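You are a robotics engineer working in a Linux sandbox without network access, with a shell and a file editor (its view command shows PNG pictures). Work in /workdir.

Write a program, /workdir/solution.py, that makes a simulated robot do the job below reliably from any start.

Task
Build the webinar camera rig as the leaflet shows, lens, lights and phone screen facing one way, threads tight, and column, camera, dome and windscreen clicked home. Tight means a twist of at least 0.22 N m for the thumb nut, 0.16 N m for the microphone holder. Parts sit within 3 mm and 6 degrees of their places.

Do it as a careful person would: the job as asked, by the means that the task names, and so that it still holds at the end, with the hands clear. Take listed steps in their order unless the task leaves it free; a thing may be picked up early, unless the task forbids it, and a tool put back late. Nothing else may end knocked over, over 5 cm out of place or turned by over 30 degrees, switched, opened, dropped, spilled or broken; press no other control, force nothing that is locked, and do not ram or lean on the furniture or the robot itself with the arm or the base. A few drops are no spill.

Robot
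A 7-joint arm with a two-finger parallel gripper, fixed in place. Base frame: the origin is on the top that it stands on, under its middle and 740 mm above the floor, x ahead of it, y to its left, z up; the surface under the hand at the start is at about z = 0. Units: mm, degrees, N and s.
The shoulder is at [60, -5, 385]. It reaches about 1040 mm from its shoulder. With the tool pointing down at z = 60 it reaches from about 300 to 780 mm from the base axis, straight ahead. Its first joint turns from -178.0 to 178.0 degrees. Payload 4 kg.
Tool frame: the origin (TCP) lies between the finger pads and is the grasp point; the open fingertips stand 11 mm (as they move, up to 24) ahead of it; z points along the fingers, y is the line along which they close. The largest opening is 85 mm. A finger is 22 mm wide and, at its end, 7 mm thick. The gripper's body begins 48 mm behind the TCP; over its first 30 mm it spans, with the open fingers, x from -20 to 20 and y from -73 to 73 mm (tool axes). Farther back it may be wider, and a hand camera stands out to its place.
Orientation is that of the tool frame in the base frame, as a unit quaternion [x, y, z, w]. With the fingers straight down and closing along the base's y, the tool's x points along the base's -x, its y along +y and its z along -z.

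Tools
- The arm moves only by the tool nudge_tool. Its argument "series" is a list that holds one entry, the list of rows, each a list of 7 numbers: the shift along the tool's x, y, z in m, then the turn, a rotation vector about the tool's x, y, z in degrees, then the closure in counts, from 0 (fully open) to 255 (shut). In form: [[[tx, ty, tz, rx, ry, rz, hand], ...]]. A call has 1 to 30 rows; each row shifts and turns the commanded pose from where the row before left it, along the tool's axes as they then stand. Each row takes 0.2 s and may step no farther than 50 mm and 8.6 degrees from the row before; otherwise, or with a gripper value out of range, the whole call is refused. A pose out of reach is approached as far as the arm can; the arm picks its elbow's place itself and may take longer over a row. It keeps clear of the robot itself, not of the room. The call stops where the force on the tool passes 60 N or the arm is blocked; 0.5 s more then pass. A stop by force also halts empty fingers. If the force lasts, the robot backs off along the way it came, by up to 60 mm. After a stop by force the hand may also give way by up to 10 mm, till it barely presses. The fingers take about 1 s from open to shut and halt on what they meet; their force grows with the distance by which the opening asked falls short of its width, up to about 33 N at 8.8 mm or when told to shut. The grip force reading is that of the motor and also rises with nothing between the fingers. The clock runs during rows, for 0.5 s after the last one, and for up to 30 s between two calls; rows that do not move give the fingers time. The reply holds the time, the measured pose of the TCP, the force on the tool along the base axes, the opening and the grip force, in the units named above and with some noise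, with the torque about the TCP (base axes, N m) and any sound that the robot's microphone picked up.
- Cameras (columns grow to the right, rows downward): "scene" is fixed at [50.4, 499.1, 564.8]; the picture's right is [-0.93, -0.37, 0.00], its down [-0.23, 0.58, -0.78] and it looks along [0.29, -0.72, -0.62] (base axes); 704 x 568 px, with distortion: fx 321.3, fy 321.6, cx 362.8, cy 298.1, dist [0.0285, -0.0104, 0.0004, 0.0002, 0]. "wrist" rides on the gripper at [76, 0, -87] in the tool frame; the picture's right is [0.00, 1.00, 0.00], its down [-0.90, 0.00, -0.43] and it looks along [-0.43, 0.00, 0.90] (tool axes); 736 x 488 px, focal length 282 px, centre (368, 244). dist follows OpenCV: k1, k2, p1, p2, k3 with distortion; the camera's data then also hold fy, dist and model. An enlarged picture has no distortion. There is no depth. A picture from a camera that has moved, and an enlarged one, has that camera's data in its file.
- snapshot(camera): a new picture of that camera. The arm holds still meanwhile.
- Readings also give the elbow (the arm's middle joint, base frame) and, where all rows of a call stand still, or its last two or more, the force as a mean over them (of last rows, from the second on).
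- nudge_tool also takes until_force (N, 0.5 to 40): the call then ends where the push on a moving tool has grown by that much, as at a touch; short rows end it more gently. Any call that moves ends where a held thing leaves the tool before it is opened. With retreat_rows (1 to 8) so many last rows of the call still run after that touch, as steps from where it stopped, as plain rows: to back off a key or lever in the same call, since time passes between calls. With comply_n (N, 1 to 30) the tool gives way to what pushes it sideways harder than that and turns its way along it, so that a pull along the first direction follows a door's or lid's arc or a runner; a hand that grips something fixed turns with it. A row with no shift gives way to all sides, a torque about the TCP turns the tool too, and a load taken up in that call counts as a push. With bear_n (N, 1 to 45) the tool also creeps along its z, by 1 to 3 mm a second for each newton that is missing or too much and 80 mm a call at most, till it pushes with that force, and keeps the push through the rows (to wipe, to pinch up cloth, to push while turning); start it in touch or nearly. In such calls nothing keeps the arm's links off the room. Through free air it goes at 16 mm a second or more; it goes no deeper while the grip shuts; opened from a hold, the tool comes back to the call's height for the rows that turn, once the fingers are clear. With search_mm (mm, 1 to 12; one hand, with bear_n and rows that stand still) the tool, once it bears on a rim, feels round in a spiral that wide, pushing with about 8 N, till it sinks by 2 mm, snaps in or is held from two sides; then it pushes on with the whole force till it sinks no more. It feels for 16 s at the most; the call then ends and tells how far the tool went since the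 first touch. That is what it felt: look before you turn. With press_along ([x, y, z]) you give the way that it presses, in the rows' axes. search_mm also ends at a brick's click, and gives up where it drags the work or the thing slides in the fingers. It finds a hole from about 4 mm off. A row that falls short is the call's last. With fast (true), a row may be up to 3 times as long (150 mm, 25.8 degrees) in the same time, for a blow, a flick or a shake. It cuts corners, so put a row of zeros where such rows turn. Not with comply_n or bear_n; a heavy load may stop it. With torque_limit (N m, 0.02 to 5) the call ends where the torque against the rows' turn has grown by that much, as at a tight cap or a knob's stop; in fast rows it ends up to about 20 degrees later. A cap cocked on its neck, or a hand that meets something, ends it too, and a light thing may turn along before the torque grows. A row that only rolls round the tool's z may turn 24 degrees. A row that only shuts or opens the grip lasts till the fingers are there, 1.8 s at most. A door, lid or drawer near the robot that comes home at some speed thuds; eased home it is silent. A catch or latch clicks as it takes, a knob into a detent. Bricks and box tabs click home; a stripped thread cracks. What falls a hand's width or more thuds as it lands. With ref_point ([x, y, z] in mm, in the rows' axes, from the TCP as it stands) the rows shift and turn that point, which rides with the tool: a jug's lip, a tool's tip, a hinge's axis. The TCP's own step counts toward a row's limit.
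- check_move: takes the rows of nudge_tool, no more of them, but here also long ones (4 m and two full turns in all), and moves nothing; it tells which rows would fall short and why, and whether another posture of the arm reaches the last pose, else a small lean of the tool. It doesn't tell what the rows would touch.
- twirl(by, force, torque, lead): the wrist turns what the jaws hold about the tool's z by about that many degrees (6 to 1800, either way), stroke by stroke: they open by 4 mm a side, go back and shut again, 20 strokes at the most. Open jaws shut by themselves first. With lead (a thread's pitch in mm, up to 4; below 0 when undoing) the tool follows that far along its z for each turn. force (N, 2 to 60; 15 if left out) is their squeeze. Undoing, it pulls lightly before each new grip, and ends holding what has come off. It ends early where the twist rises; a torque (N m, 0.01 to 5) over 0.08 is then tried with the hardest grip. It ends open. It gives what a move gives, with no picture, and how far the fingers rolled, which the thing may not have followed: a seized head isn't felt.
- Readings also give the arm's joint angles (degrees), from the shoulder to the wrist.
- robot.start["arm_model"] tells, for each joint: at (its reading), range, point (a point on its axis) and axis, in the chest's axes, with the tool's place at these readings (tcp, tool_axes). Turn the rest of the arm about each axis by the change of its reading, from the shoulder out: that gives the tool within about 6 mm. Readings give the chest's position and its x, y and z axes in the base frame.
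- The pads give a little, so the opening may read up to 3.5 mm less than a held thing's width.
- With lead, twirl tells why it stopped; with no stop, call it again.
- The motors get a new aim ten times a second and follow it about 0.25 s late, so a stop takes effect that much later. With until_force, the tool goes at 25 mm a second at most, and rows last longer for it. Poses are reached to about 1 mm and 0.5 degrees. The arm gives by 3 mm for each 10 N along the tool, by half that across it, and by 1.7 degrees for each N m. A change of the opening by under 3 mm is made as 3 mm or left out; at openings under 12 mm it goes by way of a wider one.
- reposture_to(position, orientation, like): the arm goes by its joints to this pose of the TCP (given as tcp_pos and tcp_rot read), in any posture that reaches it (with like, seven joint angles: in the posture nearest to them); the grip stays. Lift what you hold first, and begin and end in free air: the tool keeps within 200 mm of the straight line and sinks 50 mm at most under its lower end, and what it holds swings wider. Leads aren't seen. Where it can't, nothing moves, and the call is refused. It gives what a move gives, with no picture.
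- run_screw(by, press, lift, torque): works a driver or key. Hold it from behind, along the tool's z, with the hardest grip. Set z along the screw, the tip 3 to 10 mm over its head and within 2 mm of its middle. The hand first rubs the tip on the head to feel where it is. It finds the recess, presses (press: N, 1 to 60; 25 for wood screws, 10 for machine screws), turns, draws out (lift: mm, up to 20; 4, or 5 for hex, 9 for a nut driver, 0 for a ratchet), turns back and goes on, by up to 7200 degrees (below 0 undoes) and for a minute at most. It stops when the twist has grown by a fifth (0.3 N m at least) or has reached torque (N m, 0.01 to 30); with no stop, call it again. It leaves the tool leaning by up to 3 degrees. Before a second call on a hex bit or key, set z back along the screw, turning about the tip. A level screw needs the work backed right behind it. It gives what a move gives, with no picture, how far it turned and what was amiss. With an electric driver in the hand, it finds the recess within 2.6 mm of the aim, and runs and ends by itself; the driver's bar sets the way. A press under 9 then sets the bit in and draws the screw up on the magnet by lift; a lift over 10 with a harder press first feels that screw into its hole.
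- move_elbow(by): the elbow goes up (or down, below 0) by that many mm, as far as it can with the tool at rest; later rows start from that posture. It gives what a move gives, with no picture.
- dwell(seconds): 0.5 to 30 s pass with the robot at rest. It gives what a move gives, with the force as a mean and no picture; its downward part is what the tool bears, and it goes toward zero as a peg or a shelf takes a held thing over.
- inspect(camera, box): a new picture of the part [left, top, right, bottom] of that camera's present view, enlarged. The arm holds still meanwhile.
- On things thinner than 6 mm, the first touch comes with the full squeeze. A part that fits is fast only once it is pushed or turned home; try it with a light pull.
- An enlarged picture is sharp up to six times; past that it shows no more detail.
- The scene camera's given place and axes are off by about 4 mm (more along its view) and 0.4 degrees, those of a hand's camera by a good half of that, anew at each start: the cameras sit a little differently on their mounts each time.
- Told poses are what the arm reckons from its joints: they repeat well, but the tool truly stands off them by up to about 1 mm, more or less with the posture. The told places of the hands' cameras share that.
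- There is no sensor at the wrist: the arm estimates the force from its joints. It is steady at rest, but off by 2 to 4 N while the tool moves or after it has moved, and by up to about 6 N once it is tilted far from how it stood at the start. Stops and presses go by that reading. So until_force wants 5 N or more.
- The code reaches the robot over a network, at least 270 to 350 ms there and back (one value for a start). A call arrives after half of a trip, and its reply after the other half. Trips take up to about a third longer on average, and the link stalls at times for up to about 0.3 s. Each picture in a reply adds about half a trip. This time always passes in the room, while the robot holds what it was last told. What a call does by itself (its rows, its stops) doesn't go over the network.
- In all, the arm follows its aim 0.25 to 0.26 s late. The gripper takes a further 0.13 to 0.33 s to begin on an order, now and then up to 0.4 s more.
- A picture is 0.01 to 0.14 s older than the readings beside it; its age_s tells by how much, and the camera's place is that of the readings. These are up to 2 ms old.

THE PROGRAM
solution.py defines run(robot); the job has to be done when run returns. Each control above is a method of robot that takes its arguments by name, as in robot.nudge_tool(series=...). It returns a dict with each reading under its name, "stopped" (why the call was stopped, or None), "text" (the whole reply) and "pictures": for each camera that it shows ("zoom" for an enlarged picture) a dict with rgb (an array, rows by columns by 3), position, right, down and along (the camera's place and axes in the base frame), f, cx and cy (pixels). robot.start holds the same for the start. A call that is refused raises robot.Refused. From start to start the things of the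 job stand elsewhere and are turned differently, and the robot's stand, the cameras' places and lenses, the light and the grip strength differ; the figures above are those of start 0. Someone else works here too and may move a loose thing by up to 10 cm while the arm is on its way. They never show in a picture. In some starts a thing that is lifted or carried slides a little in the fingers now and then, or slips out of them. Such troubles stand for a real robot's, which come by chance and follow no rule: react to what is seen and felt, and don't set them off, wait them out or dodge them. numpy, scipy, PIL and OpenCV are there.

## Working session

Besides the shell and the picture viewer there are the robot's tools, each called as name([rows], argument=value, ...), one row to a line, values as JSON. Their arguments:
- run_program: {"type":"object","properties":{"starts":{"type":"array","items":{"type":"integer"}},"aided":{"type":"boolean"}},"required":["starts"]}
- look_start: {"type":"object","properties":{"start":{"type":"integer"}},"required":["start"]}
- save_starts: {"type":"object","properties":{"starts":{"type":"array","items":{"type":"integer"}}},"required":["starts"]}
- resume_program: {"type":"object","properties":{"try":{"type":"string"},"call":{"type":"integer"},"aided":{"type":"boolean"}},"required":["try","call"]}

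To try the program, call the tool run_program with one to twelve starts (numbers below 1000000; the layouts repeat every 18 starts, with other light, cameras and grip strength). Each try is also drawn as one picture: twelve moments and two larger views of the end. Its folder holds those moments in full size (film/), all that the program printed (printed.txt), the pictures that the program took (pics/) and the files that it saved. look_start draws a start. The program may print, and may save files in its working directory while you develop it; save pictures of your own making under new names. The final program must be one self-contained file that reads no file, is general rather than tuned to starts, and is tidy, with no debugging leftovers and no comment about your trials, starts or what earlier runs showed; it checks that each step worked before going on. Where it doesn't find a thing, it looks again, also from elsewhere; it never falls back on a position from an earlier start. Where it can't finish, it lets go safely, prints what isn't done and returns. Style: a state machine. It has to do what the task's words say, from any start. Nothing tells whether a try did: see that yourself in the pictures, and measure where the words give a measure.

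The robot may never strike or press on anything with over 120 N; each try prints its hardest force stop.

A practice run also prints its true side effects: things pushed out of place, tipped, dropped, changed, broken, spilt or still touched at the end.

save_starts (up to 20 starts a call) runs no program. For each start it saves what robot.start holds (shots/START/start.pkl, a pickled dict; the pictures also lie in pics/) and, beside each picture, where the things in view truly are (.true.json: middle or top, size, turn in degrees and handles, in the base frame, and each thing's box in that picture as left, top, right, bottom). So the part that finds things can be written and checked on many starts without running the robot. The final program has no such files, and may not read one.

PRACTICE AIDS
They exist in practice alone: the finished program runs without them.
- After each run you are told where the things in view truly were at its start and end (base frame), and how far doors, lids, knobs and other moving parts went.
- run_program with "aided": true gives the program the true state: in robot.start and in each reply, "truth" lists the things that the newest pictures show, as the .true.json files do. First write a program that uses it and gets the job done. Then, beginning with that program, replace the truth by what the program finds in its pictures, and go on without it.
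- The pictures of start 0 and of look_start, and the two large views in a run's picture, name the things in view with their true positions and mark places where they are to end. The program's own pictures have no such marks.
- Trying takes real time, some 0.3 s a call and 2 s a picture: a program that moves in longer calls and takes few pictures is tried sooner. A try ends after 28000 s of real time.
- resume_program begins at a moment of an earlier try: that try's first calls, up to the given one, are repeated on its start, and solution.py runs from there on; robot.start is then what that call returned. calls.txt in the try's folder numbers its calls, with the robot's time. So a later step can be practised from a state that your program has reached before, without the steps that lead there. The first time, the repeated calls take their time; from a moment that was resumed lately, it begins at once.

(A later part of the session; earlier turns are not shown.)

```bash
cd /workdir && ls src && wc -l src/*.py && cat src/n_builder.py
```

```text
a_geometry.py
b_solids.py
c_parts.py
d_hand.py
e_views.py
f_search.py
g_arm.py
h_room.py
i_motion.py
j_finding.py
k_bench.py
l_grasps.py
m_steps.py
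n_builder.py
   107 src/a_geometry.py
   270 src/b_solids.py
    64 src/c_parts.py
    56 src/d_hand.py
   315 src/e_views.py
   180 src/f_search.py
    96 src/g_arm.py
    73 src/h_room.py
   380 src/i_motion.py
   221 src/j_finding.py
   275 src/k_bench.py
   453 src/l_grasps.py
    35 src/m_steps.py
   418 src/n_builder.py
  2943 total
# ------------------------------------------------------------ state machine

class Builder:
    """Each state is a method that does one thing, checks it and returns the next state."""

    PATIENCE = {"setbacks": 12, "moves": 12, "clearings": 2, "aims": 6, "searches": 3, "screwings": 4, "presses": 3,
                "rightings": 3, "reviews": 3}

    def __init__(self, robot):
        self.arm = Arm(robot)
        self.bench = Bench(self.arm)
        self.rig = {"base": self.bench.base}
        self.step = self.part = self.move = self.held = self.gripped = None
        self.drift = np.eye(4)
        self.clearing = self.stuck = False
        self.tries = collections.Counter()

    def run(self, state):
        while state:
            try:
                state = state()
            except (Trouble, ValueError, IndexError, cv2.error) as trouble:
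                print(f"{self.step.name if self.step else 'looking'}: {trouble}")
                self.stuck = isinstance(trouble, NoWay)
                state = self.recover if state != self.finish else None

    def may_try(self, what):
        self.tries[self.step, what] += 1
        return self.tries[self.step, what] <= self.PATIENCE[what]

    # ---- what is where

    def goals(self):
        """Where every part is to end, going by the parts that are built in already."""
        goals = {name: thing.pose for name, thing in self.rig.items()}
        for step in STEPS:
            goals.setdefault(step.name, goals[step.on] @ step.place)
        return goals

    def seat(self):
        return self.goals()[self.step.name]

    def loose(self):
        return [t for t in self.bench.parts if t not in self.rig.values()]

    def planner(self, part, step):
        goals = self.goals()
        coming = [(SHAPES[s.kind], goals[s.name]) for s in STEPS[:STEPS.index(step)] if s.name not in self.rig]
        return Planner(self.arm, self.bench, part, step, goals[step.name], coming)

    def turn_of(self, part):
        """The last step that is still to come for a part of this kind."""
        return [step for step in STEPS if step.kind == part.kind and step.name not in self.rig][-1]

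    def bystanders(self):
        """The loose parts that may be put out of the way."""
        return [t for t in self.loose() if t is not self.part and t.pose is not None and not t.racked
                and self.tries[self.turn_of(t), "clearings"] < self.PATIENCE["clearings"]]

    def clear(self, part):
        self.part, self.step, self.clearing = part, self.turn_of(part), True
        self.may_try("clearings")
        return self.find

    def destination(self):
        """Where the held part is to go, turned as planned."""
        return self.drift @ self.seat() @ self.move.end_spin if self.move.final else self.move.end

    def in_hand(self):
        return self.arm.tool @ self.held

    def height(self):
        """How far the held part is over its destination."""
        return (self.in_hand() - self.destination())[2, 3]

    def carrying(self, held):
        self.held, self.arm.load = held, None if held is None else (self.part.shape, held)

    def check_grip(self):
        self.part.last_seen = apply(self.in_hand(), self.part.shape.middle)
        if self.arm.opening < self.move.empty:
            self.carrying(None)
            self.arm.entered = False
            raise Trouble("the part has slipped out")

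    def see_held(self, view=None):
        """Finds out how the part sits in the fingers; after every other failure it is readier to believe in a slide."""
        arm, shape, doubtful = self.arm, self.part.shape, self.tries[self.step, "searches"] % 2
        self.check_grip()
        if self.part.kind == FOAM:
            shape = shape.squashed(self.gripped[1, :3], arm.opening)
        view = view or arm.photograph(apply(self.in_hand(), shape.box(10)))
        evidence = self.bench.evidence([view], self.part.last_seen)[0]
        expected, lead = (self.held, SLIGHT_LEAD) if doubtful else (self.gripped, SURE_LEAD)
        T, slid = fit_held(shape, view.tool @ expected, evidence, lead, self.move.askew,
                           [(t.shape, self.drift @ t.pose) for t in self.rig.values()])
        self.carrying(inverse(view.tool) @ T)
        if slid and not doubtful:
            self.gripped = self.held

    # ---- states: choosing and fetching

    def survey(self):
        self.bench.survey()
        return self.choose

    def choose(self):
        self.step, self.clearing = next((step for step in STEPS if step.name not in self.rig), None), False
        if self.step is None:
            return self.review
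        self.part = min((t for t in self.loose() if t.kind == self.step.kind),
                        key=lambda t: np.inf if t.pose is None else np.linalg.norm(t.middle - self.seat()[:3, 3]))
        for other in self.bystanders():
            if self.planner(other, self.turn_of(other)).will_be_in_the_way():
                return self.clear(other)
        return self.find

    def find(self):
        part, bench = self.part, self.bench
        if part.pose is None:
            bench.look_for(part)
        if part.pose is not None and not part.views and not part.racked:
            bench.examine(part)
        if part.pose is None:
            raise Trouble("the part isn't to be seen")
        part.searches = 0
        return self.plan

    def plan(self):
        if not self.may_try("moves"):
            return self.finish
        self.bench.follow_leaflet()
        planner, self.drift = self.planner(self.part, self.step), np.eye(4)
        self.move = planner.clear_away() if self.clearing else planner.onward()
        if self.move is None and not self.clearing and (other := planner.hindrance(self.bystanders())):
            return self.clear(other)
        self.move = self.move or planner.haul()
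        if self.move is None and self.clearing:
            return self.choose
        if self.move is None:
            self.part.doubt()
            raise Trouble("there is no way to take the part")
        return self.reach

    def reach(self):
        arm, part, move = self.arm, self.part, self.move
        grasp = move.start_spin @ move.grasp
        tool = part.pose @ grasp
        part.shun(move)  # until it has worked
        arm.grip(move.width + 2 * move.slack)
        if not arm.travel(tool @ BACK, self.bench.room(), [tool, moved(tool, LIFT * Z)]):
            raise NoWay("no clear way to the part")
        if not self.bench.confirm(part, arm.photograph(part.frame(8))):
            part.doubt()
            raise Trouble("the part has moved")
        tool = part.pose @ grasp
        arm.enter(tool)
        if np.linalg.norm(arm.tool[:3, 3] - tool[:3, 3]) > 2.5:
            part.doubt()
            raise Trouble("the hand met something on its way in")
        return self.take

    def take(self):
        arm, part, move = self.arm, self.part, self.move
        arm.grip(0)
        part.doubt()
        if not (move.empty if move.askew or part.kind == FOAM else 0.7 * move.width - 2) < arm.opening < move.width + 4:
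            raise Trouble(f"the fingers closed to {arm.opening:.1f} mm")
        move.start = part.pose @ move.start_spin
        held = inverse(arm.tool) @ move.start
        self.gripped = held if move.askew else squeezed(held, move.grasp)
        self.carrying(self.gripped)
        part.pose, part.clicked, part.tight = None, False, False
        del self.tries[self.step, "aims"], self.tries[self.step, "searches"]
        return self.lift

    def lift(self):
        """Draws the part straight up, and farther if it has slid down in the fingers meanwhile."""
        arm, move = self.arm, self.move
        over_seat = np.linalg.norm((move.start - self.seat())[:2, 3]) < 10
        for _ in range(3):
            rise = max(LIFT, over_seat * (self.step.depth + HOVER)) - (self.in_hand() - move.start)[2, 3]
            if rise < 3.5:
                break
            lifted = moved(arm.tool, min(rise, 60) * Z)
            arm.straight(lifted, mm=5, until_force=14)
            if lifted[2, 3] - arm.tool[2, 3] > 5:
                self.part.pose = self.in_hand()
                self.carrying(None)
                raise Trouble("the part is stuck")
            self.see_held()
        self.part.shun(move, -1)
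        return self.carry

    def bring(self, goal, rise):
        """Takes the held part to some height over a pose, if there is a way."""
        tool = goal @ inverse(self.held)
        return self.arm.travel(moved(tool, (rise + 6) * Z), self.bench.room(), [tool, tool @ BACK])

    def carry(self):
        """Goes to the planned place, with the part turned as planned or in any other way that is as good."""
        move, planner = self.move, self.planner(self.part, self.step)
        clear = self.step.rest + 3 if move.final else 1
        poses = moved(self.destination(), clear * Z) @ spins(self.part.kind)
        unplanned = 1.5 * (np.arange(len(poses)) > 0)
        for T in itertools.islice(planner.placings(self.held, poses, move.end_slack, unplanned), 4):
            T = moved(T, -clear * Z)
            if self.bring(T, self.step.depth + HOVER if move.final else REST_RISE):
                move.end, move.end_spin = T, pose(self.seat()[:3, :3].T @ T[:3, :3])
                return self.align if move.final else self.put_down
        raise Trouble("no clear way with the part")

    def set_down(self):
        """Goes to some free place with a part that can't get where it was meant to."""
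        move = self.move
        self.part.shun(move)
        self.see_held()
        move.final, move.end_slack = False, 5
        for move.end in itertools.islice(self.planner(self.part, self.step).set_downs(self.held, move.end_slack), 8):
            if self.bring(move.end, REST_RISE):
                return self.put_down
        raise NoWay("no place to put the part down")

    def swerves(self, tool):
        """Whether a pose is too far from the tool's to go there without planning the way."""
        return np.linalg.norm((tool - self.arm.tool)[:2, 3]) > 12 or turn_between(tool, self.arm.tool) > 10

    def put_down(self):
        arm = self.arm
        self.see_held()
        tool = self.move.end @ inverse(self.held)
        if self.swerves(tool) and self.may_try("aims"):
            return self.carry
        arm.settle(moved(tool, REST_RISE * Z), 0.5, 1)
        arm.straight(moved(tool, -3 * Z), mm=2, until_force=5)
        self.check_grip()
        arm.ease_off()
        return self.let_go

    # ---- states: building in

    def align(self):
        arm, step = self.arm, self.step
        for _ in range(3):
            site = apply(self.seat(), CORNERS * (28, 28, 8) + Z * min(step.depth, 20))
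            view = arm.photograph(np.vstack([site, apply(self.in_hand(), self.part.shape.box(4))]), tiles=2)
            self.see_held(view)
            self.drift = self.bench.track(self.rig.values(), view, site.mean(0), (self.part.shape, self.in_hand()))
            target = moved(self.destination(), (step.depth + 3) * Z)
            if self.swerves(target @ inverse(self.held)):
                return self.carry if self.may_try("aims") else self.set_down
            near = np.linalg.norm((target - self.in_hand())[:2, 3]) < 1 and turn_between(target, self.in_hand()) < 1.5
            arm.settle(target @ inverse(self.held))
            if near:
                break
        return self.slip_on if step.kind == FOAM else self.insert

    def slip_on(self):
        """Lets foam spring back right over its seat, so that its hole is round again, and strokes it down."""
        arm, tool = self.arm, self.destination() @ inverse(self.held)
        arm.straight(moved(tool, (self.step.depth - 0.5) * Z), mm=2)
        self.check_grip()
        arm.load = None
        arm.sounds.clear()
        for opening in np.linspace(arm.opening, self.move.width - 1, 5)[1:]:
            arm.grip(opening)
            arm.pause()
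        arm.straight(moved(tool, self.step.rest * Z), mm=2, until_force=10)
        self.part.clicked = "snap" in arm.sounds
        return self.let_go

    def work_in(self):
        """Pushes a part that has caught on its way in; if it won't sink, feels round for the hole and squares it."""
        arm, home, before = self.arm, self.step.rest + 2.5, np.inf
        while home < self.height() < before - 1:
            before = self.height()
            arm.bear(PLAIN_PUSH)
        if self.height() > home:
            arm.bear(PLAIN_PUSH, search_mm=3.5)
            arm.straight(pose(self.destination()[:3, :3], self.in_hand()[:3, 3]) @ inverse(self.held), until_force=10)
        self.see_held()

    def insert(self):
        arm, step = self.arm, self.step
        arm.sounds.clear()
        arm.straight(moved(self.destination() @ inverse(self.held), -3 * Z), mm=2.5, until_force=7)
        if self.height() > step.rest + 2.5:
            self.work_in()
        self.check_grip()
        aside, height, lean = misfit(self.part.shape, self.destination(), self.in_hand())
        if height < min(step.rest + 4.5, step.depth - 1.5) and aside < 6 and lean < 9:
            return self.push_home
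        arm.straight(moved(arm.tool, max(step.depth + HOVER - height, HOVER) * Z), mm=5, until_force=15)
        if not self.may_try("searches"):
            raise Trouble("the part doesn't go in")
        return self.align

    def push_home(self):
        arm = self.arm
        if self.step.click and "snap" not in arm.sounds:
            arm.bear(self.step.click, rows=15)
        self.part.clicked = "snap" in arm.sounds
        arm.ease_off()
        return self.let_go

    def let_go(self):
        arm, part = self.arm, self.part
        part.pose, part.offered = self.in_hand(), self.move.final
        self.carrying(None)
        arm.grip(self.move.width + 2 * self.move.end_slack)
        arm.leave()
        return self.check if self.move.final else self.choose if self.clearing else self.find

    def check(self):
        """Looks how the part sits, and at what is still to be done to it."""
        part, step = self.part, self.step
        seat = nearest_spin(part.kind, self.seat(), part.pose)
        if not self.bench.look_at_seat(part, seat, step.depth):
            part.doubt()
            raise Trouble("the part isn't on its seat")
        aside, height, lean = misfit(part.shape, seat, part.pose)
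        entered = aside < 2.5 and lean < 5 and height < max(step.rest + 5, step.depth - 4)
        if part.kind == FOAM and height > 5:
            entered = aside < 5 and lean < 14 and height < step.depth + 1
        if entered and step.twist and (not part.tight or height > 2.2) and self.may_try("screwings"):
            return self.screw
        proud = height > 2.5
        if entered and not step.twist and (proud or (step.click and not part.clicked)) and self.may_try("presses"):
            return self.press
        crooked = sway(part.shape, seat, part.pose) > 2 and not step.click
        if not entered or proud or (crooked and self.may_try("rightings")):
            part.offered = False
            raise Trouble(f"the part sits {aside:.1f} mm aside, {height:.1f} mm high and {lean:.1f} degrees askew")
        self.bench.settle(part, seat)
        part.pose = part.pose @ inverse(seat) @ self.seat()
        self.rig[step.name] = part
        return self.choose

    def from_above(self, point, opening):
        """Brings the fingers, pointing down, over a point."""
        arm, room = self.arm, self.bench.room()
        arm.grip(opening)
        for tool in downward_tools(arm, self.bench.room(self.part), point):
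            if arm.travel(tool @ BACK, room, [tool]):
                return tool
        raise NoWay("no clear way from above")

    def screw(self):
        arm, part, pinch = self.arm, self.part, HANDLING[self.part.kind][2][0]
        reach_down = min(pinch.size[2] - 1.5, 24)
        point = apply(part.pose, part.shape.middle * Z) * (1, 1, 0) + Z * (
            part.pose[2, 3] + part.shape.high[2] - reach_down + fingertip(pinch.width))
        tool = self.from_above(point, pinch.width + 10)
        arm.enter(tool)
        arm.settle(tool)
        for _ in range(4):
            stop = arm.twirl(1.4 * self.step.twist)
            if stop:
                break
        part.tight = "twist" in stop
        arm.grip(pinch.width + 10)
        arm.leave()
        return self.check

    def press(self):
        arm, part = self.arm, self.part
        tool = self.from_above(apply(part.pose, part.shape.high * Z) + fingertip(0) * Z, 0)
        arm.sounds.clear()
        arm.enter(moved(tool, -3 * Z))
        if "snap" not in arm.sounds:
            arm.bear((self.step.click or PLAIN_PUSH) + 4 * self.tries[self.step, "presses"], rows=20)
        part.clicked = "snap" in arm.sounds or self.tries[self.step, "presses"] > 1
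        arm.leave()
        return self.check

    # ---- states: when something goes wrong, and the end

    def recover(self):
        arm = self.arm
        if not self.may_try("setbacks"):
            return self.finish
        if self.held is not None:
            arm.pause()
            self.check_grip()
        elif arm.entered:
            arm.grip(max(arm.opening, self.move.width) + 2 * self.move.slack)
            arm.leave()
        if self.step is None:
            return self.review if len(self.rig) > 1 else self.survey
        if self.stuck:
            arm.withdraw(self.bench.room())
        return self.set_down if self.held is not None else self.check if self.part.offered else self.find

    def review(self):
        """Looks over the finished rig; a part that seems to have shifted since is checked again."""
        stray = self.may_try("reviews") and self.bench.stray([self.rig[step.name] for step in STEPS])
        if not stray:
            return self.finish
        self.step = next(step for step in STEPS if self.rig[step.name] is stray)
        self.part, stray.offered = self.rig.pop(self.step.name), True
        return self.check

    def finish(self):
        arm, missing = self.arm, [step.name for step in STEPS if step.name not in self.rig]
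        print("Not done: " + ", ".join(missing) if missing else "The rig is built.")
        if self.held is not None:
            arm.straight(moved(arm.tool, -arm.tool[2, 3] * Z), mm=5, until_force=5)
            self.carrying(None)
            arm.grip(self.move.width + 2 * self.move.slack)
        if arm.entered:
            arm.leave()
        if self.bench.base.pose is not None:
            arm.withdraw(self.bench.room())


def run(robot):
    builder = Builder(robot)
    builder.run(builder.survey)
```

```bash
cd /workdir && cp -r src src_029_backup && cat src/i_motion.py && cat dev/foam.py tmp/variants.py tmp/exp.json
```

```text
# ------------------------------------------------------------------ motion

class Trouble(Exception):
    """A step didn't go as it should."""


class NoWay(Trouble):
    """The arm finds no way from where it is."""


class Refusal(Trouble):
    """The robot refused a call."""


WIDE_WAY, NARROW_WAY = 15.0, 7.0  # the gap that a way should keep, and that it must


def densify(waypoints, mm=25.0, degrees=7.0):
    path = []
    for A, B in zip(waypoints, waypoints[1:]):
        count = int(max(np.linalg.norm(B[:3, 3] - A[:3, 3]) / mm, turn_between(A, B) / degrees)) + 1
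        path.extend(blend(A, B, np.arange(1, count + 1) / count))


def closure_for(opening):
    return int(np.clip(round(255 * (1 - opening / FULL_OPENING)), 0, 255))


class Arm:
    """The robot's controls, in poses of the base frame."""

    def __init__(self, robot):
        self.robot, self.kin, self.mount = robot, Kinematics(robot.start), Mount()
        self.closure, self.load, self.sounds = 0, None, set()
        self.entered = self.wary = False
        self.note(robot.start)
        self.home = self.tool

    def note(self, reply):
        self.reply = reply
        self.tool = pose(Rotation.from_quat(reply["tcp_rot"]).as_matrix(), reply["tcp_pos"])
        self.q = np.array(reply["joint angles"], float)
        self.opening, self.force = reply["opening"], np.array(reply["ft_force"], float)
        return reply

    def call(self, control, **arguments):
        try:
            reply = getattr(self.robot, control)(**arguments)
        except self.robot.Refused as refusal:
            raise Refusal(f"{control} was refused: {refusal}") from None
        self.sounds.update(re.findall(r"\w+", " ".join(re.findall(r"heard: (.*)", reply["text"]))))
        if "tcp_pos" in reply:
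            self.note(reply)
        if self.load and "left the tool" in (reply.get("stopped") or ""):
            raise Trouble("the part has left the fingers")
        return reply

    def glide(self, path, **options):
        """Moves through the poses, one row each; ends early at a stop."""
        rows, before = [], self.tool
        for T in path:
            step = inverse(before) @ T
            rows.append([*(step[:3, 3] / 1000).tolist(),
                         *Rotation.from_matrix(step[:3, :3]).as_rotvec(degrees=True).tolist(), self.closure])
            before = T
        for first in range(0, len(rows), 30):
            if self.call("nudge_tool", series=[rows[first:first + 30]], **options)["stopped"]:
                break
        return self.reply

    def straight(self, *goals, mm=25.0, **options):
        return self.glide(densify([self.tool, *goals], mm), **options)

    def settle(self, goal, mm=0.3, degrees=0.35, tries=3):
        for _ in range(tries):
            if np.linalg.norm(goal[:3, 3] - self.tool[:3, 3]) < mm and turn_between(goal, self.tool) < degrees:
                break
            self.straight(goal)

    def pause(self):
        self.glide([self.tool] * 5)

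    def grip(self, opening):
        self.closure = closure_for(opening)
        return self.glide([self.tool])

    def enter(self, tool):
        """Goes the last stretch to a pose among things, feeling its way at the end."""
        self.entered = True
        self.straight(tool @ shift(z=-22))
        self.straight(tool, until_force=9)

    def leave(self):
        self.straight(self.tool @ BACK, mm=15)
        self.entered = False

    def twirl(self, torque):
        """Screws down what is between the fingers; gives the reason why that stopped, if any."""
        stop = self.call("twirl", by=1800, force=20, torque=torque, lead=THREAD_PITCH)["stopped"]
        self.closure = closure_for(self.opening)
        return stop or ""

    def bear(self, newtons, rows=8, **options):
        """Presses straight down."""
        return self.glide([self.tool] * rows, bear_n=newtons, press_along=(-self.tool[2, :3]).tolist(), **options)

    def ease_off(self):
        """Takes the load off the tool, so that it doesn't spring forward when it lets go."""
        load = self.force[2]
        if load > 3:
            self.straight(moved(self.tool, 0.25 * (load - 2) * Z))

    def gaps(self, room, tools, postures=None):
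        """How far the hand, its load and, if its postures are given, the arm stay from everything."""
        boxes = hand_boxes(round(self.opening), round(self.opening))
        gaps = room.hand_gaps(tools, boxes)
        for k, tool in enumerate(tools):
            gaps[k] = min(gaps[k], room.hand_gap(tool, boxes))
            if postures is not None:
                gaps[k] = min(gaps[k], room.arm_gap(self.kin.forward(postures[k])[1]))
            if self.load:
                shape, T = self.load[0], tool @ self.load[1]
                gaps[k] = min(gaps[k], room.thing_gap(shape, T), room.room_gap(apply(T, shape.cloud[::3])))
        return gaps

    def width(self, room, tools, postures):
        """The least gap on a path, but for its ends, where it is enough that the gap widens."""
        def narrowest():
            steps = np.linalg.norm(np.diff(tools[:, :2, 3], axis=0), axis=1) + 2 * turn_between(tools[1:], tools[:-1])
            way = np.r_[0, np.cumsum(steps)]
            needed = np.minimum(min(gaps[0], 3) - 1 + 0.12 * way, min(gaps[-1], 3) - 1 + 0.12 * (way[-1] - way))
            return gaps[gaps < needed].min(initial=WIDE_WAY)

        gaps = self.gaps(room, tools, postures)
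        tight = np.flatnonzero(gaps[1:] + gaps[:-1] < 27)
        if len(tight) and narrowest() > NARROW_WAY:
            finer = np.concatenate([blend(tools[k], tools[k + 1], (0.25, 0.5, 0.75)) for k in tight])
            places = np.repeat(tight + 1, 3)
            tools, gaps = np.insert(tools, places, finer, 0), np.insert(gaps, places, self.gaps(room, finer))
        return narrowest()

    def gate(self, tool, room):
        """The pose, drawn back along the fingers as far as it takes for the way up to be free."""
        for back in (0, 40, 80, 120):
            gaps = self.gaps(room, pose(None, np.arange(0, 230, 15)[:, None] * Z) @ tool @ shift(z=-back))
            if gaps.min() > min(gaps[0] - 2, 12):
                return tool @ shift(z=-back) if back else tool
        return tool

    def raised(self, tool, height, righting):
        """The pose, lifted to a height, turned downward by some degrees and drawn in as far as the arm's reach asks."""
        down = swing(tool[:3, 2], -Z) * min(1, righting / (angle(tool[:3, 2], -Z) + 1e-6))
        T = moved(turned_about(tool, tool[:3, 3], down), max(0, height - tool[2, 3]) * Z)
        wrist = T[:3, 3] - self.kin.hand * T[:3, 2] - self.kin.shoulder
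        reach = max(self.kin.upper + self.kin.fore - 15, np.linalg.norm(wrist - T[:3, 3] + tool[:3, 3]))
        excess = np.linalg.norm(wrist[:2]) - np.sqrt(max(reach ** 2 - wrist[2] ** 2, 1))
        return moved(T, -max(excess, 0) * unit(wrist * (1, 1, 0)))

    def crossing(self, start, end, q_end):
        """A straight way between two poses on which the tool turns as it would going by the joints."""
        count = int(max(np.abs(q_end - self.q).max() / 7, np.linalg.norm(end[:3, 3] - start[:3, 3]) / 40)) + 1
        shares = np.linspace(0, 1, count + 1)
        path = np.array([self.kin.forward(self.q + s * (q_end - self.q))[0] for s in shares])
        path[:, :3, :3] = blend(np.eye(4), end @ inverse(path[-1]), shares)[:, :3, :3] @ path[:, :3, :3]
        path[:, :3, 3] = start[:3, 3] + shares[:, None] * (end[:3, 3] - start[:3, 3])
        return list(path[1:])

    def stays_clear(self, room, postures, gap=4):
        """Whether the arm's links keep off everything in all the postures."""
        return postures is not None and all(room.arm_gap(self.kin.forward(q)[1]) > gap for q in postures)

    def ends(self, goal, room, then):
        """Postures at the goal from which the path `then` can be followed, the handiest first."""
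        postures, costs = (a[0] for a in self.kin.postures(goal[None]))
        costs = costs + np.abs(postures - self.q).max(1) / 150
        found = []
        for k in np.argsort(costs)[:np.isfinite(costs).sum()]:
            path = self.kin.follow(postures[k], [goal, *then])
            if self.stays_clear(room, path):
                found.append(path[0])
            if len(found) == 3:
                break
        return found

    def ways(self, goal, room, then, floor, ends):
        """Ways to a pose, the simpler and lower first: the tool's poses, the postures, how to go, and to which end."""
        gates = [(self.gate(self.tool, room), self.gate(goal, room))]
        if gates[0][0] is not self.tool or gates[0][1] is not goal:
            gates.append((self.tool, goal))
        lowest = max(min(self.tool[2, 3], goal[2, 3]), floor)
        heights = [lowest] + [h for h in range(70, 480, 40) if h > lowest + 15]
        tilt = max(angle(T[:3, 2], -Z) for T in (self.tool, goal))
        rightings = [degrees for degrees in (0, 30, 70) if degrees < tilt + 15]
        for by, righting, end, (first, last), height in itertools.product(
                (self.way_by_rows, self.way_by_joints), rightings, range(len(ends)), gates, heights):
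            up = [self.tool, first, self.raised(first, height, righting)]
            down = [self.raised(last, height, righting), last, goal]
            if way := by(up, down, ends[end], room, then):
                yield *way, end

    def travel(self, goal, room, then=(), floor=0):
        """Goes to a pose, in a posture that also serves the path `then`: by the first wide way, else by the widest."""
        ends = self.ends(goal, room, then)
        while True:
            widest, go, taken = NARROW_WAY, None, None
            for tools, postures, going, end in self.ways(goal, room, then, floor, ends):
                width = self.width(room, tools, postures)
                if width > widest + (go is not None):
                    widest, go, taken = width, going, end
                if widest > WIDE_WAY - 1:
                    break
            if go is None:
                return False
            if go():
                break
            del ends[taken]
        self.wary = bool(self.reply["stopped"]) or np.linalg.norm(goal[:3, 3] - self.tool[:3, 3]) > 6
        if self.wary:
            raise Trouble(f"the arm fell short on its way ({self.reply['stopped']})")
        if not self.stays_clear(room, self.kin.follow(self.q, then), 0):
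            self.call("move_elbow", by=120)
        return True

    def withdraw(self, room):
        """Goes back to where the arm began, high over everything."""
        for _ in range(3):
            if self.travel(self.home, room, floor=OVER_ALL_PARTS):
                break
            self.straight(self.raised(self.tool @ shift(z=-15), self.tool[2, 3] + 40, 15), until_force=8)

    def caution(self):
        """After a knock the next way is gone by feel."""
        return {"until_force": 14} if self.wary else {}

    def way_by_rows(self, up, down, q_end, room, then):
        path = densify([*up, *self.crossing(up[-1], down[0], q_end), *down[1:]])
        path = np.concatenate([up[:1], path])
        postures = self.kin.follow(self.q, [*path, *then])
        if postures is None or np.abs(postures[:, 2]).max() > max(abs(self.q[2]), abs(q_end[2])) + 35:
            return None
        bend = np.abs(postures[:, 5])
        if bend.min() < min(10, bend[0] - 1, bend[-1] - 1) or not self.stays_clear(room, postures[len(path) - 1:], 8):
            return None

        def go():
            rows = thinned(path, 35, 7) if self.load else thinned(path, 48, 8.4)
            return self.glide([*rows, down[-1], down[-1]], **self.caution())

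        return path, postures, go

    def way_by_joints(self, up, down, q_end, room, then):
        out, into = (np.concatenate([stretch[:1], densify(stretch)]) for stretch in (up, down))
        rising, falling = self.kin.follow(self.q, out), self.kin.follow(q_end, into[::-1])
        if rising is None or falling is None:
            return None
        between = np.linspace(rising[-1], falling[-1], int(np.abs(falling[-1] - rising[-1]).max() / 4) + 2)
        tools = np.array([self.kin.forward(q)[0] for q in between])
        if tools[:, 2, 3].min() < min(up[-1][2, 3], down[0][2, 3]) - 40:
            return None

        def go():
            if np.allclose(up[-1], self.tool) or not self.straight(*up[1:], mm=35, **self.caution())["stopped"]:
                if not self.reposture([*tools[:-1], down[0]], between):
                    return False
            return self.reply["stopped"] or self.straight(*down[1:], down[-1], down[-1], mm=35, **self.caution())

        return np.concatenate([out, tools, into]), np.concatenate([rising, between, falling[::-1]]), go

    def reposture(self, tools, postures):
        """Goes along a way by the joints, in stages if the robot won't go it at once; tells whether it would."""
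        try:
            self.call("reposture_to", position=tools[-1][:3, 3].tolist(), like=postures[-1].tolist(),
                      orientation=Rotation.from_matrix(tools[-1][:3, :3]).as_quat().tolist())
        except Refusal:
            half = len(tools) // 2
            return half > 4 and self.reposture(tools[:half + 1], postures[:half + 1]) and (
                self.reply["stopped"] or self.reposture(tools[half:], postures[half:]))
        return True

    def view_from(self, tool):
        """A view without a picture, to tell what the hand camera would see."""
        eye = tool @ EYE
        blank = dict(self.robot.start["pictures"]["wrist"], position=eye[:3, 3], right=eye[:3, 0], down=eye[:3, 1],
                     along=eye[:3, 2])
        return View(blank, tool, self.opening, self.mount)

    def photograph(self, points=None, tiles=1):
        """A picture; if points are given an enlarged one of these, joined from up to so many tiles."""
        if points is None:
            return View(self.call("snapshot", camera="wrist")["pictures"]["wrist"], self.tool, self.opening, self.mount)
        whole = self.view_from(self.tool)
        pixels = np.clip(whole.project(points)[0], 0, whole.size)
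        low, high = pixels.min(0), pixels.max(0)
        grids = [np.array(g) for g in itertools.product((1, 2, 3), repeat=2) if g[0] * g[1] <= tiles]
        zooms = [min(6.0, *(whole.size * (0.92 * g + 0.08) / np.maximum(high - low, 1))) for g in grids]
        best = int(np.argmax([zoom - 0.05 * g.prod() for zoom, g in zip(zooms, grids)]))
        grid, size = grids[best], np.minimum(np.ceil(whole.size / zooms[best]), whole.size)
        extent = np.minimum(size * (0.92 * grid + 0.08), whole.size)
        corner = np.clip((low + high - extent) / 2, 0, whole.size - extent)
        pictures = []
        for cell in itertools.product(*map(range, grid)):
            at = np.floor(corner + (extent - size) * cell / np.maximum(grid - 1, 1))
            reply = self.call("inspect", camera="wrist", box=[int(v) for v in (*at, *(at + size))])
            pictures.append(reply["pictures"]["zoom"])
        return View(joined(pictures), self.tool, self.opening, self.mount)


def thinned(path, mm, degrees):
    """The path after its first pose, in rows that are as long as is allowed."""
    steps = np.maximum(np.linalg.norm(np.diff(path[:, :3, 3], axis=0), axis=1) / mm,
                       turn_between(path[1:], path[:-1]) / degrees)
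    way = np.r_[0, np.cumsum(steps + 1e-6)]
    rows = []
    for mark in np.linspace(0, way[-1], int(way[-1]) + 2)[1:]:
        k = min(np.searchsorted(way, mark), len(way) - 1)
        rows.append(blend(path[k - 1], path[k], [(mark - way[k - 1]) / (way[k] - way[k - 1])])[0])
    return rows


def joined(pictures):
    """One picture from overlapping tiles, their exposures evened out."""
    if len(pictures) == 1:
        return pictures[0]
    centres = np.array([(p["cx"], p["cy"]) for p in pictures])
    height, width = pictures[0]["rgb"].shape[:2]
    size = tuple(int(v) for v in np.ptp(centres, axis=0) + (width, height))
    feather = np.minimum.outer(*(np.minimum(np.arange(n), np.arange(n)[::-1]) + 0.01 for n in (height, width)))
    total, weights = np.zeros((size[1], size[0], 3), np.float32), np.zeros(size[::-1], np.float32)
    for picture, centre in zip(pictures, centres):
        place = np.column_stack([np.eye(2), centres.max(0) - centre])
        tile = cv2.warpAffine(picture["rgb"].astype(np.float32), place, size, borderMode=cv2.BORDER_REPLICATE)
        weight = cv2.warpAffine(feather.astype(np.float32), place, size)
        both = (weight > 1) & (weights > 1)
        if both.any():
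            tile *= np.median((total[both] / weights[both, None] + 1) / (tile[both] + 1), axis=0)
        total += tile * weight[..., None]
        weights += weight
    rgb = np.clip(total / np.maximum(weights, 1e-6)[..., None], 0, 255)
    return dict(pictures[0], rgb=rgb, cx=centres[:, 0].max(), cy=centres[:, 1].max())


def downward_tools(arm, room, point):
    """Tool poses that point straight down at a point, the handiest first."""
    tools = pose(None, point) @ turn(Z, np.arange(0, 360, 15)) @ turn(Y, 180)
    postures, costs = arm.kin.postures(tools)
    costs = np.min(costs + np.abs(postures - arm.q).max(2) / 150, 1)
    boxes = hand_boxes(round(arm.opening), round(arm.opening), sweep=STAND_OFF)
    gaps = np.array([room.hand_gap(tool, boxes, 10) for tool in tools])
    costs += 8 * np.square(1 - gaps / 10)
    return tools[np.argsort(costs)[:min(np.isfinite(costs).sum(), 6)]]


def choose_vantage(arm, room, points, distance, earlier=(), steepest=50):
    """Tool poses from which the hand camera sees the points, and from another side than before."""
    target, rays = points.mean(0), sphere_points(260)
    rays = rays[angle(rays, -Z) < steepest]
    aim = unit(np.array([0, -0.3, 1]))
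    eyes = np.array([turned_about(pose(None, target), target, swing(aim, ray)) for ray in rays])
    eyes = (eyes[:, None] @ turn(aim, np.arange(0, 360, 20)) @ pose(None, -distance * aim)).reshape(-1, 4, 4)
    tools = eyes @ inverse(EYE)
    postures, costs = arm.kin.postures(tools)
    costs = costs + np.abs(postures - arm.q).max(2) / 90 + turn_between(tools, arm.tool)[:, None] / 120
    sight = unit(eyes[:, :3, 3] - target)
    cost = costs.min(1) + np.square(angle(sight, Z) / (45 if earlier else 22))
    cost += np.square(angle(tools[:, :3, 2], -Z) / 70)
    for eye in earlier:
        cost += 8 * np.square(np.maximum(1 - angle(sight, eye - target) / 48, 0))
    blank = arm.view_from(inverse(EYE))
    pixels = blank.project(apply(inverse(eyes), (points[:, None] + points).reshape(-1, 3) / 2))[0]
    cost += 25 * (1 - np.mean(blank.in_frame(pixels) * sample(blank.free, pixels), 1))
    for k in np.argsort(cost)[:min(np.isfinite(cost).sum(), 200)]:
        clear_from = min(np.linalg.norm(points - target, axis=1).max() + 25, 0.9 * distance)
        line = target + np.linspace(clear_from, distance, 16)[:, None] * sight[k]
        if np.linalg.norm(room.near(line, 25)[::4, None] - line, axis=2).min(initial=99) < 16:
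            continue
        if arm.gaps(room, tools[k:k + 1], postures[k, [costs[k].argmin()]])[0] >= 18:
            yield tools[k]




def run(robot):
    import json,pickle
    st0=pickle.load(open('/workdir/shots/0/start.pkl','rb'));robot.start.setdefault('pictures',{}).setdefault('wrist',st0['pictures']['wrist'])
    import glob
    L=json.load(open('/workdir/tmp/exp.json'));k=len(glob.glob('/workdir/runs/0*/foam.txt'))-L[0];open('foam.txt','w').write('x')
    variant,dx,dy,dz,pics=L[1+k];print(L[1+k])
    arm=Arm(robot);arm.closure=255
    y=unit(arm.tool[:3,1]*(1,1,0));x=np.cross(y,Z)
    tool=moved(arm.tool,dx*x+dy*y+(dz-28.8)*Z);ims=[];log=[]
    h=lambda:round((arm.tool-tool)[2,3]+dz,1)
    def pic():
        log.append((h(),arm.opening,arm.reply['gripper_force'],arm.force.tolist(),(arm.reply['stopped'] or '')[-13:]))
        if pics:
            a=robot.inspect(camera='wrist',box=[268,170,468,400])['pictures']['zoom']['rgb']
            V=straightened(robot.snapshot(camera='scene')['pictures']['scene']) if not ims else pic.V;pic.V=V
            u=V.project(arm.tool[None,:3,3])[0][0].astype(int).tolist()
            b=robot.inspect(camera='scene',box=[u[0]-40,u[1]-35,u[0]+40,u[1]+45])['pictures']['zoom']['rgb']
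            ims.append(np.vstack([cv2.resize(i,(300,330)) for i in(a,b)]))
    arm.settle(moved(tool,28.8*Z))
    exec(open('/workdir/tmp/variants.py').read(),dict(globals(),**locals()))
    print(*log,arm.sounds)
    arm.grip(43);arm.leave()
    if ims: cv2.imwrite('/workdir/tmp/a.jpg',np.hstack(ims)[:,:,::-1])
if variant=='A':
    arm.straight(moved(tool,25.5*Z),mm=2);pic()
    for o in np.linspace(arm.opening,35,5)[1:]:
        arm.grip(o);arm.pause();pic()
    arm.straight(moved(tool,2*Z),mm=2,until_force=10);pic()
if isinstance(variant,list):
    arm.straight(moved(tool,25.5*Z),mm=2);pic()
    for o,hh in variant:
        arm.grip(o);arm.straight(moved(tool,hh*Z),mm=2);pic()
[5,[[[23,24.5],[28,21],[31,15],[33,4]],2,0,0,0],[[[23,24.5],[28,21],[31,15],[33,4]],-2,1,0,0],[[[23,24.5],[28,21],[31,15],[33,4]],0,-1.5,4,0],[[[23,24.5],[28,21],[31,15],[33,4]],1,1,-4,0]]
```

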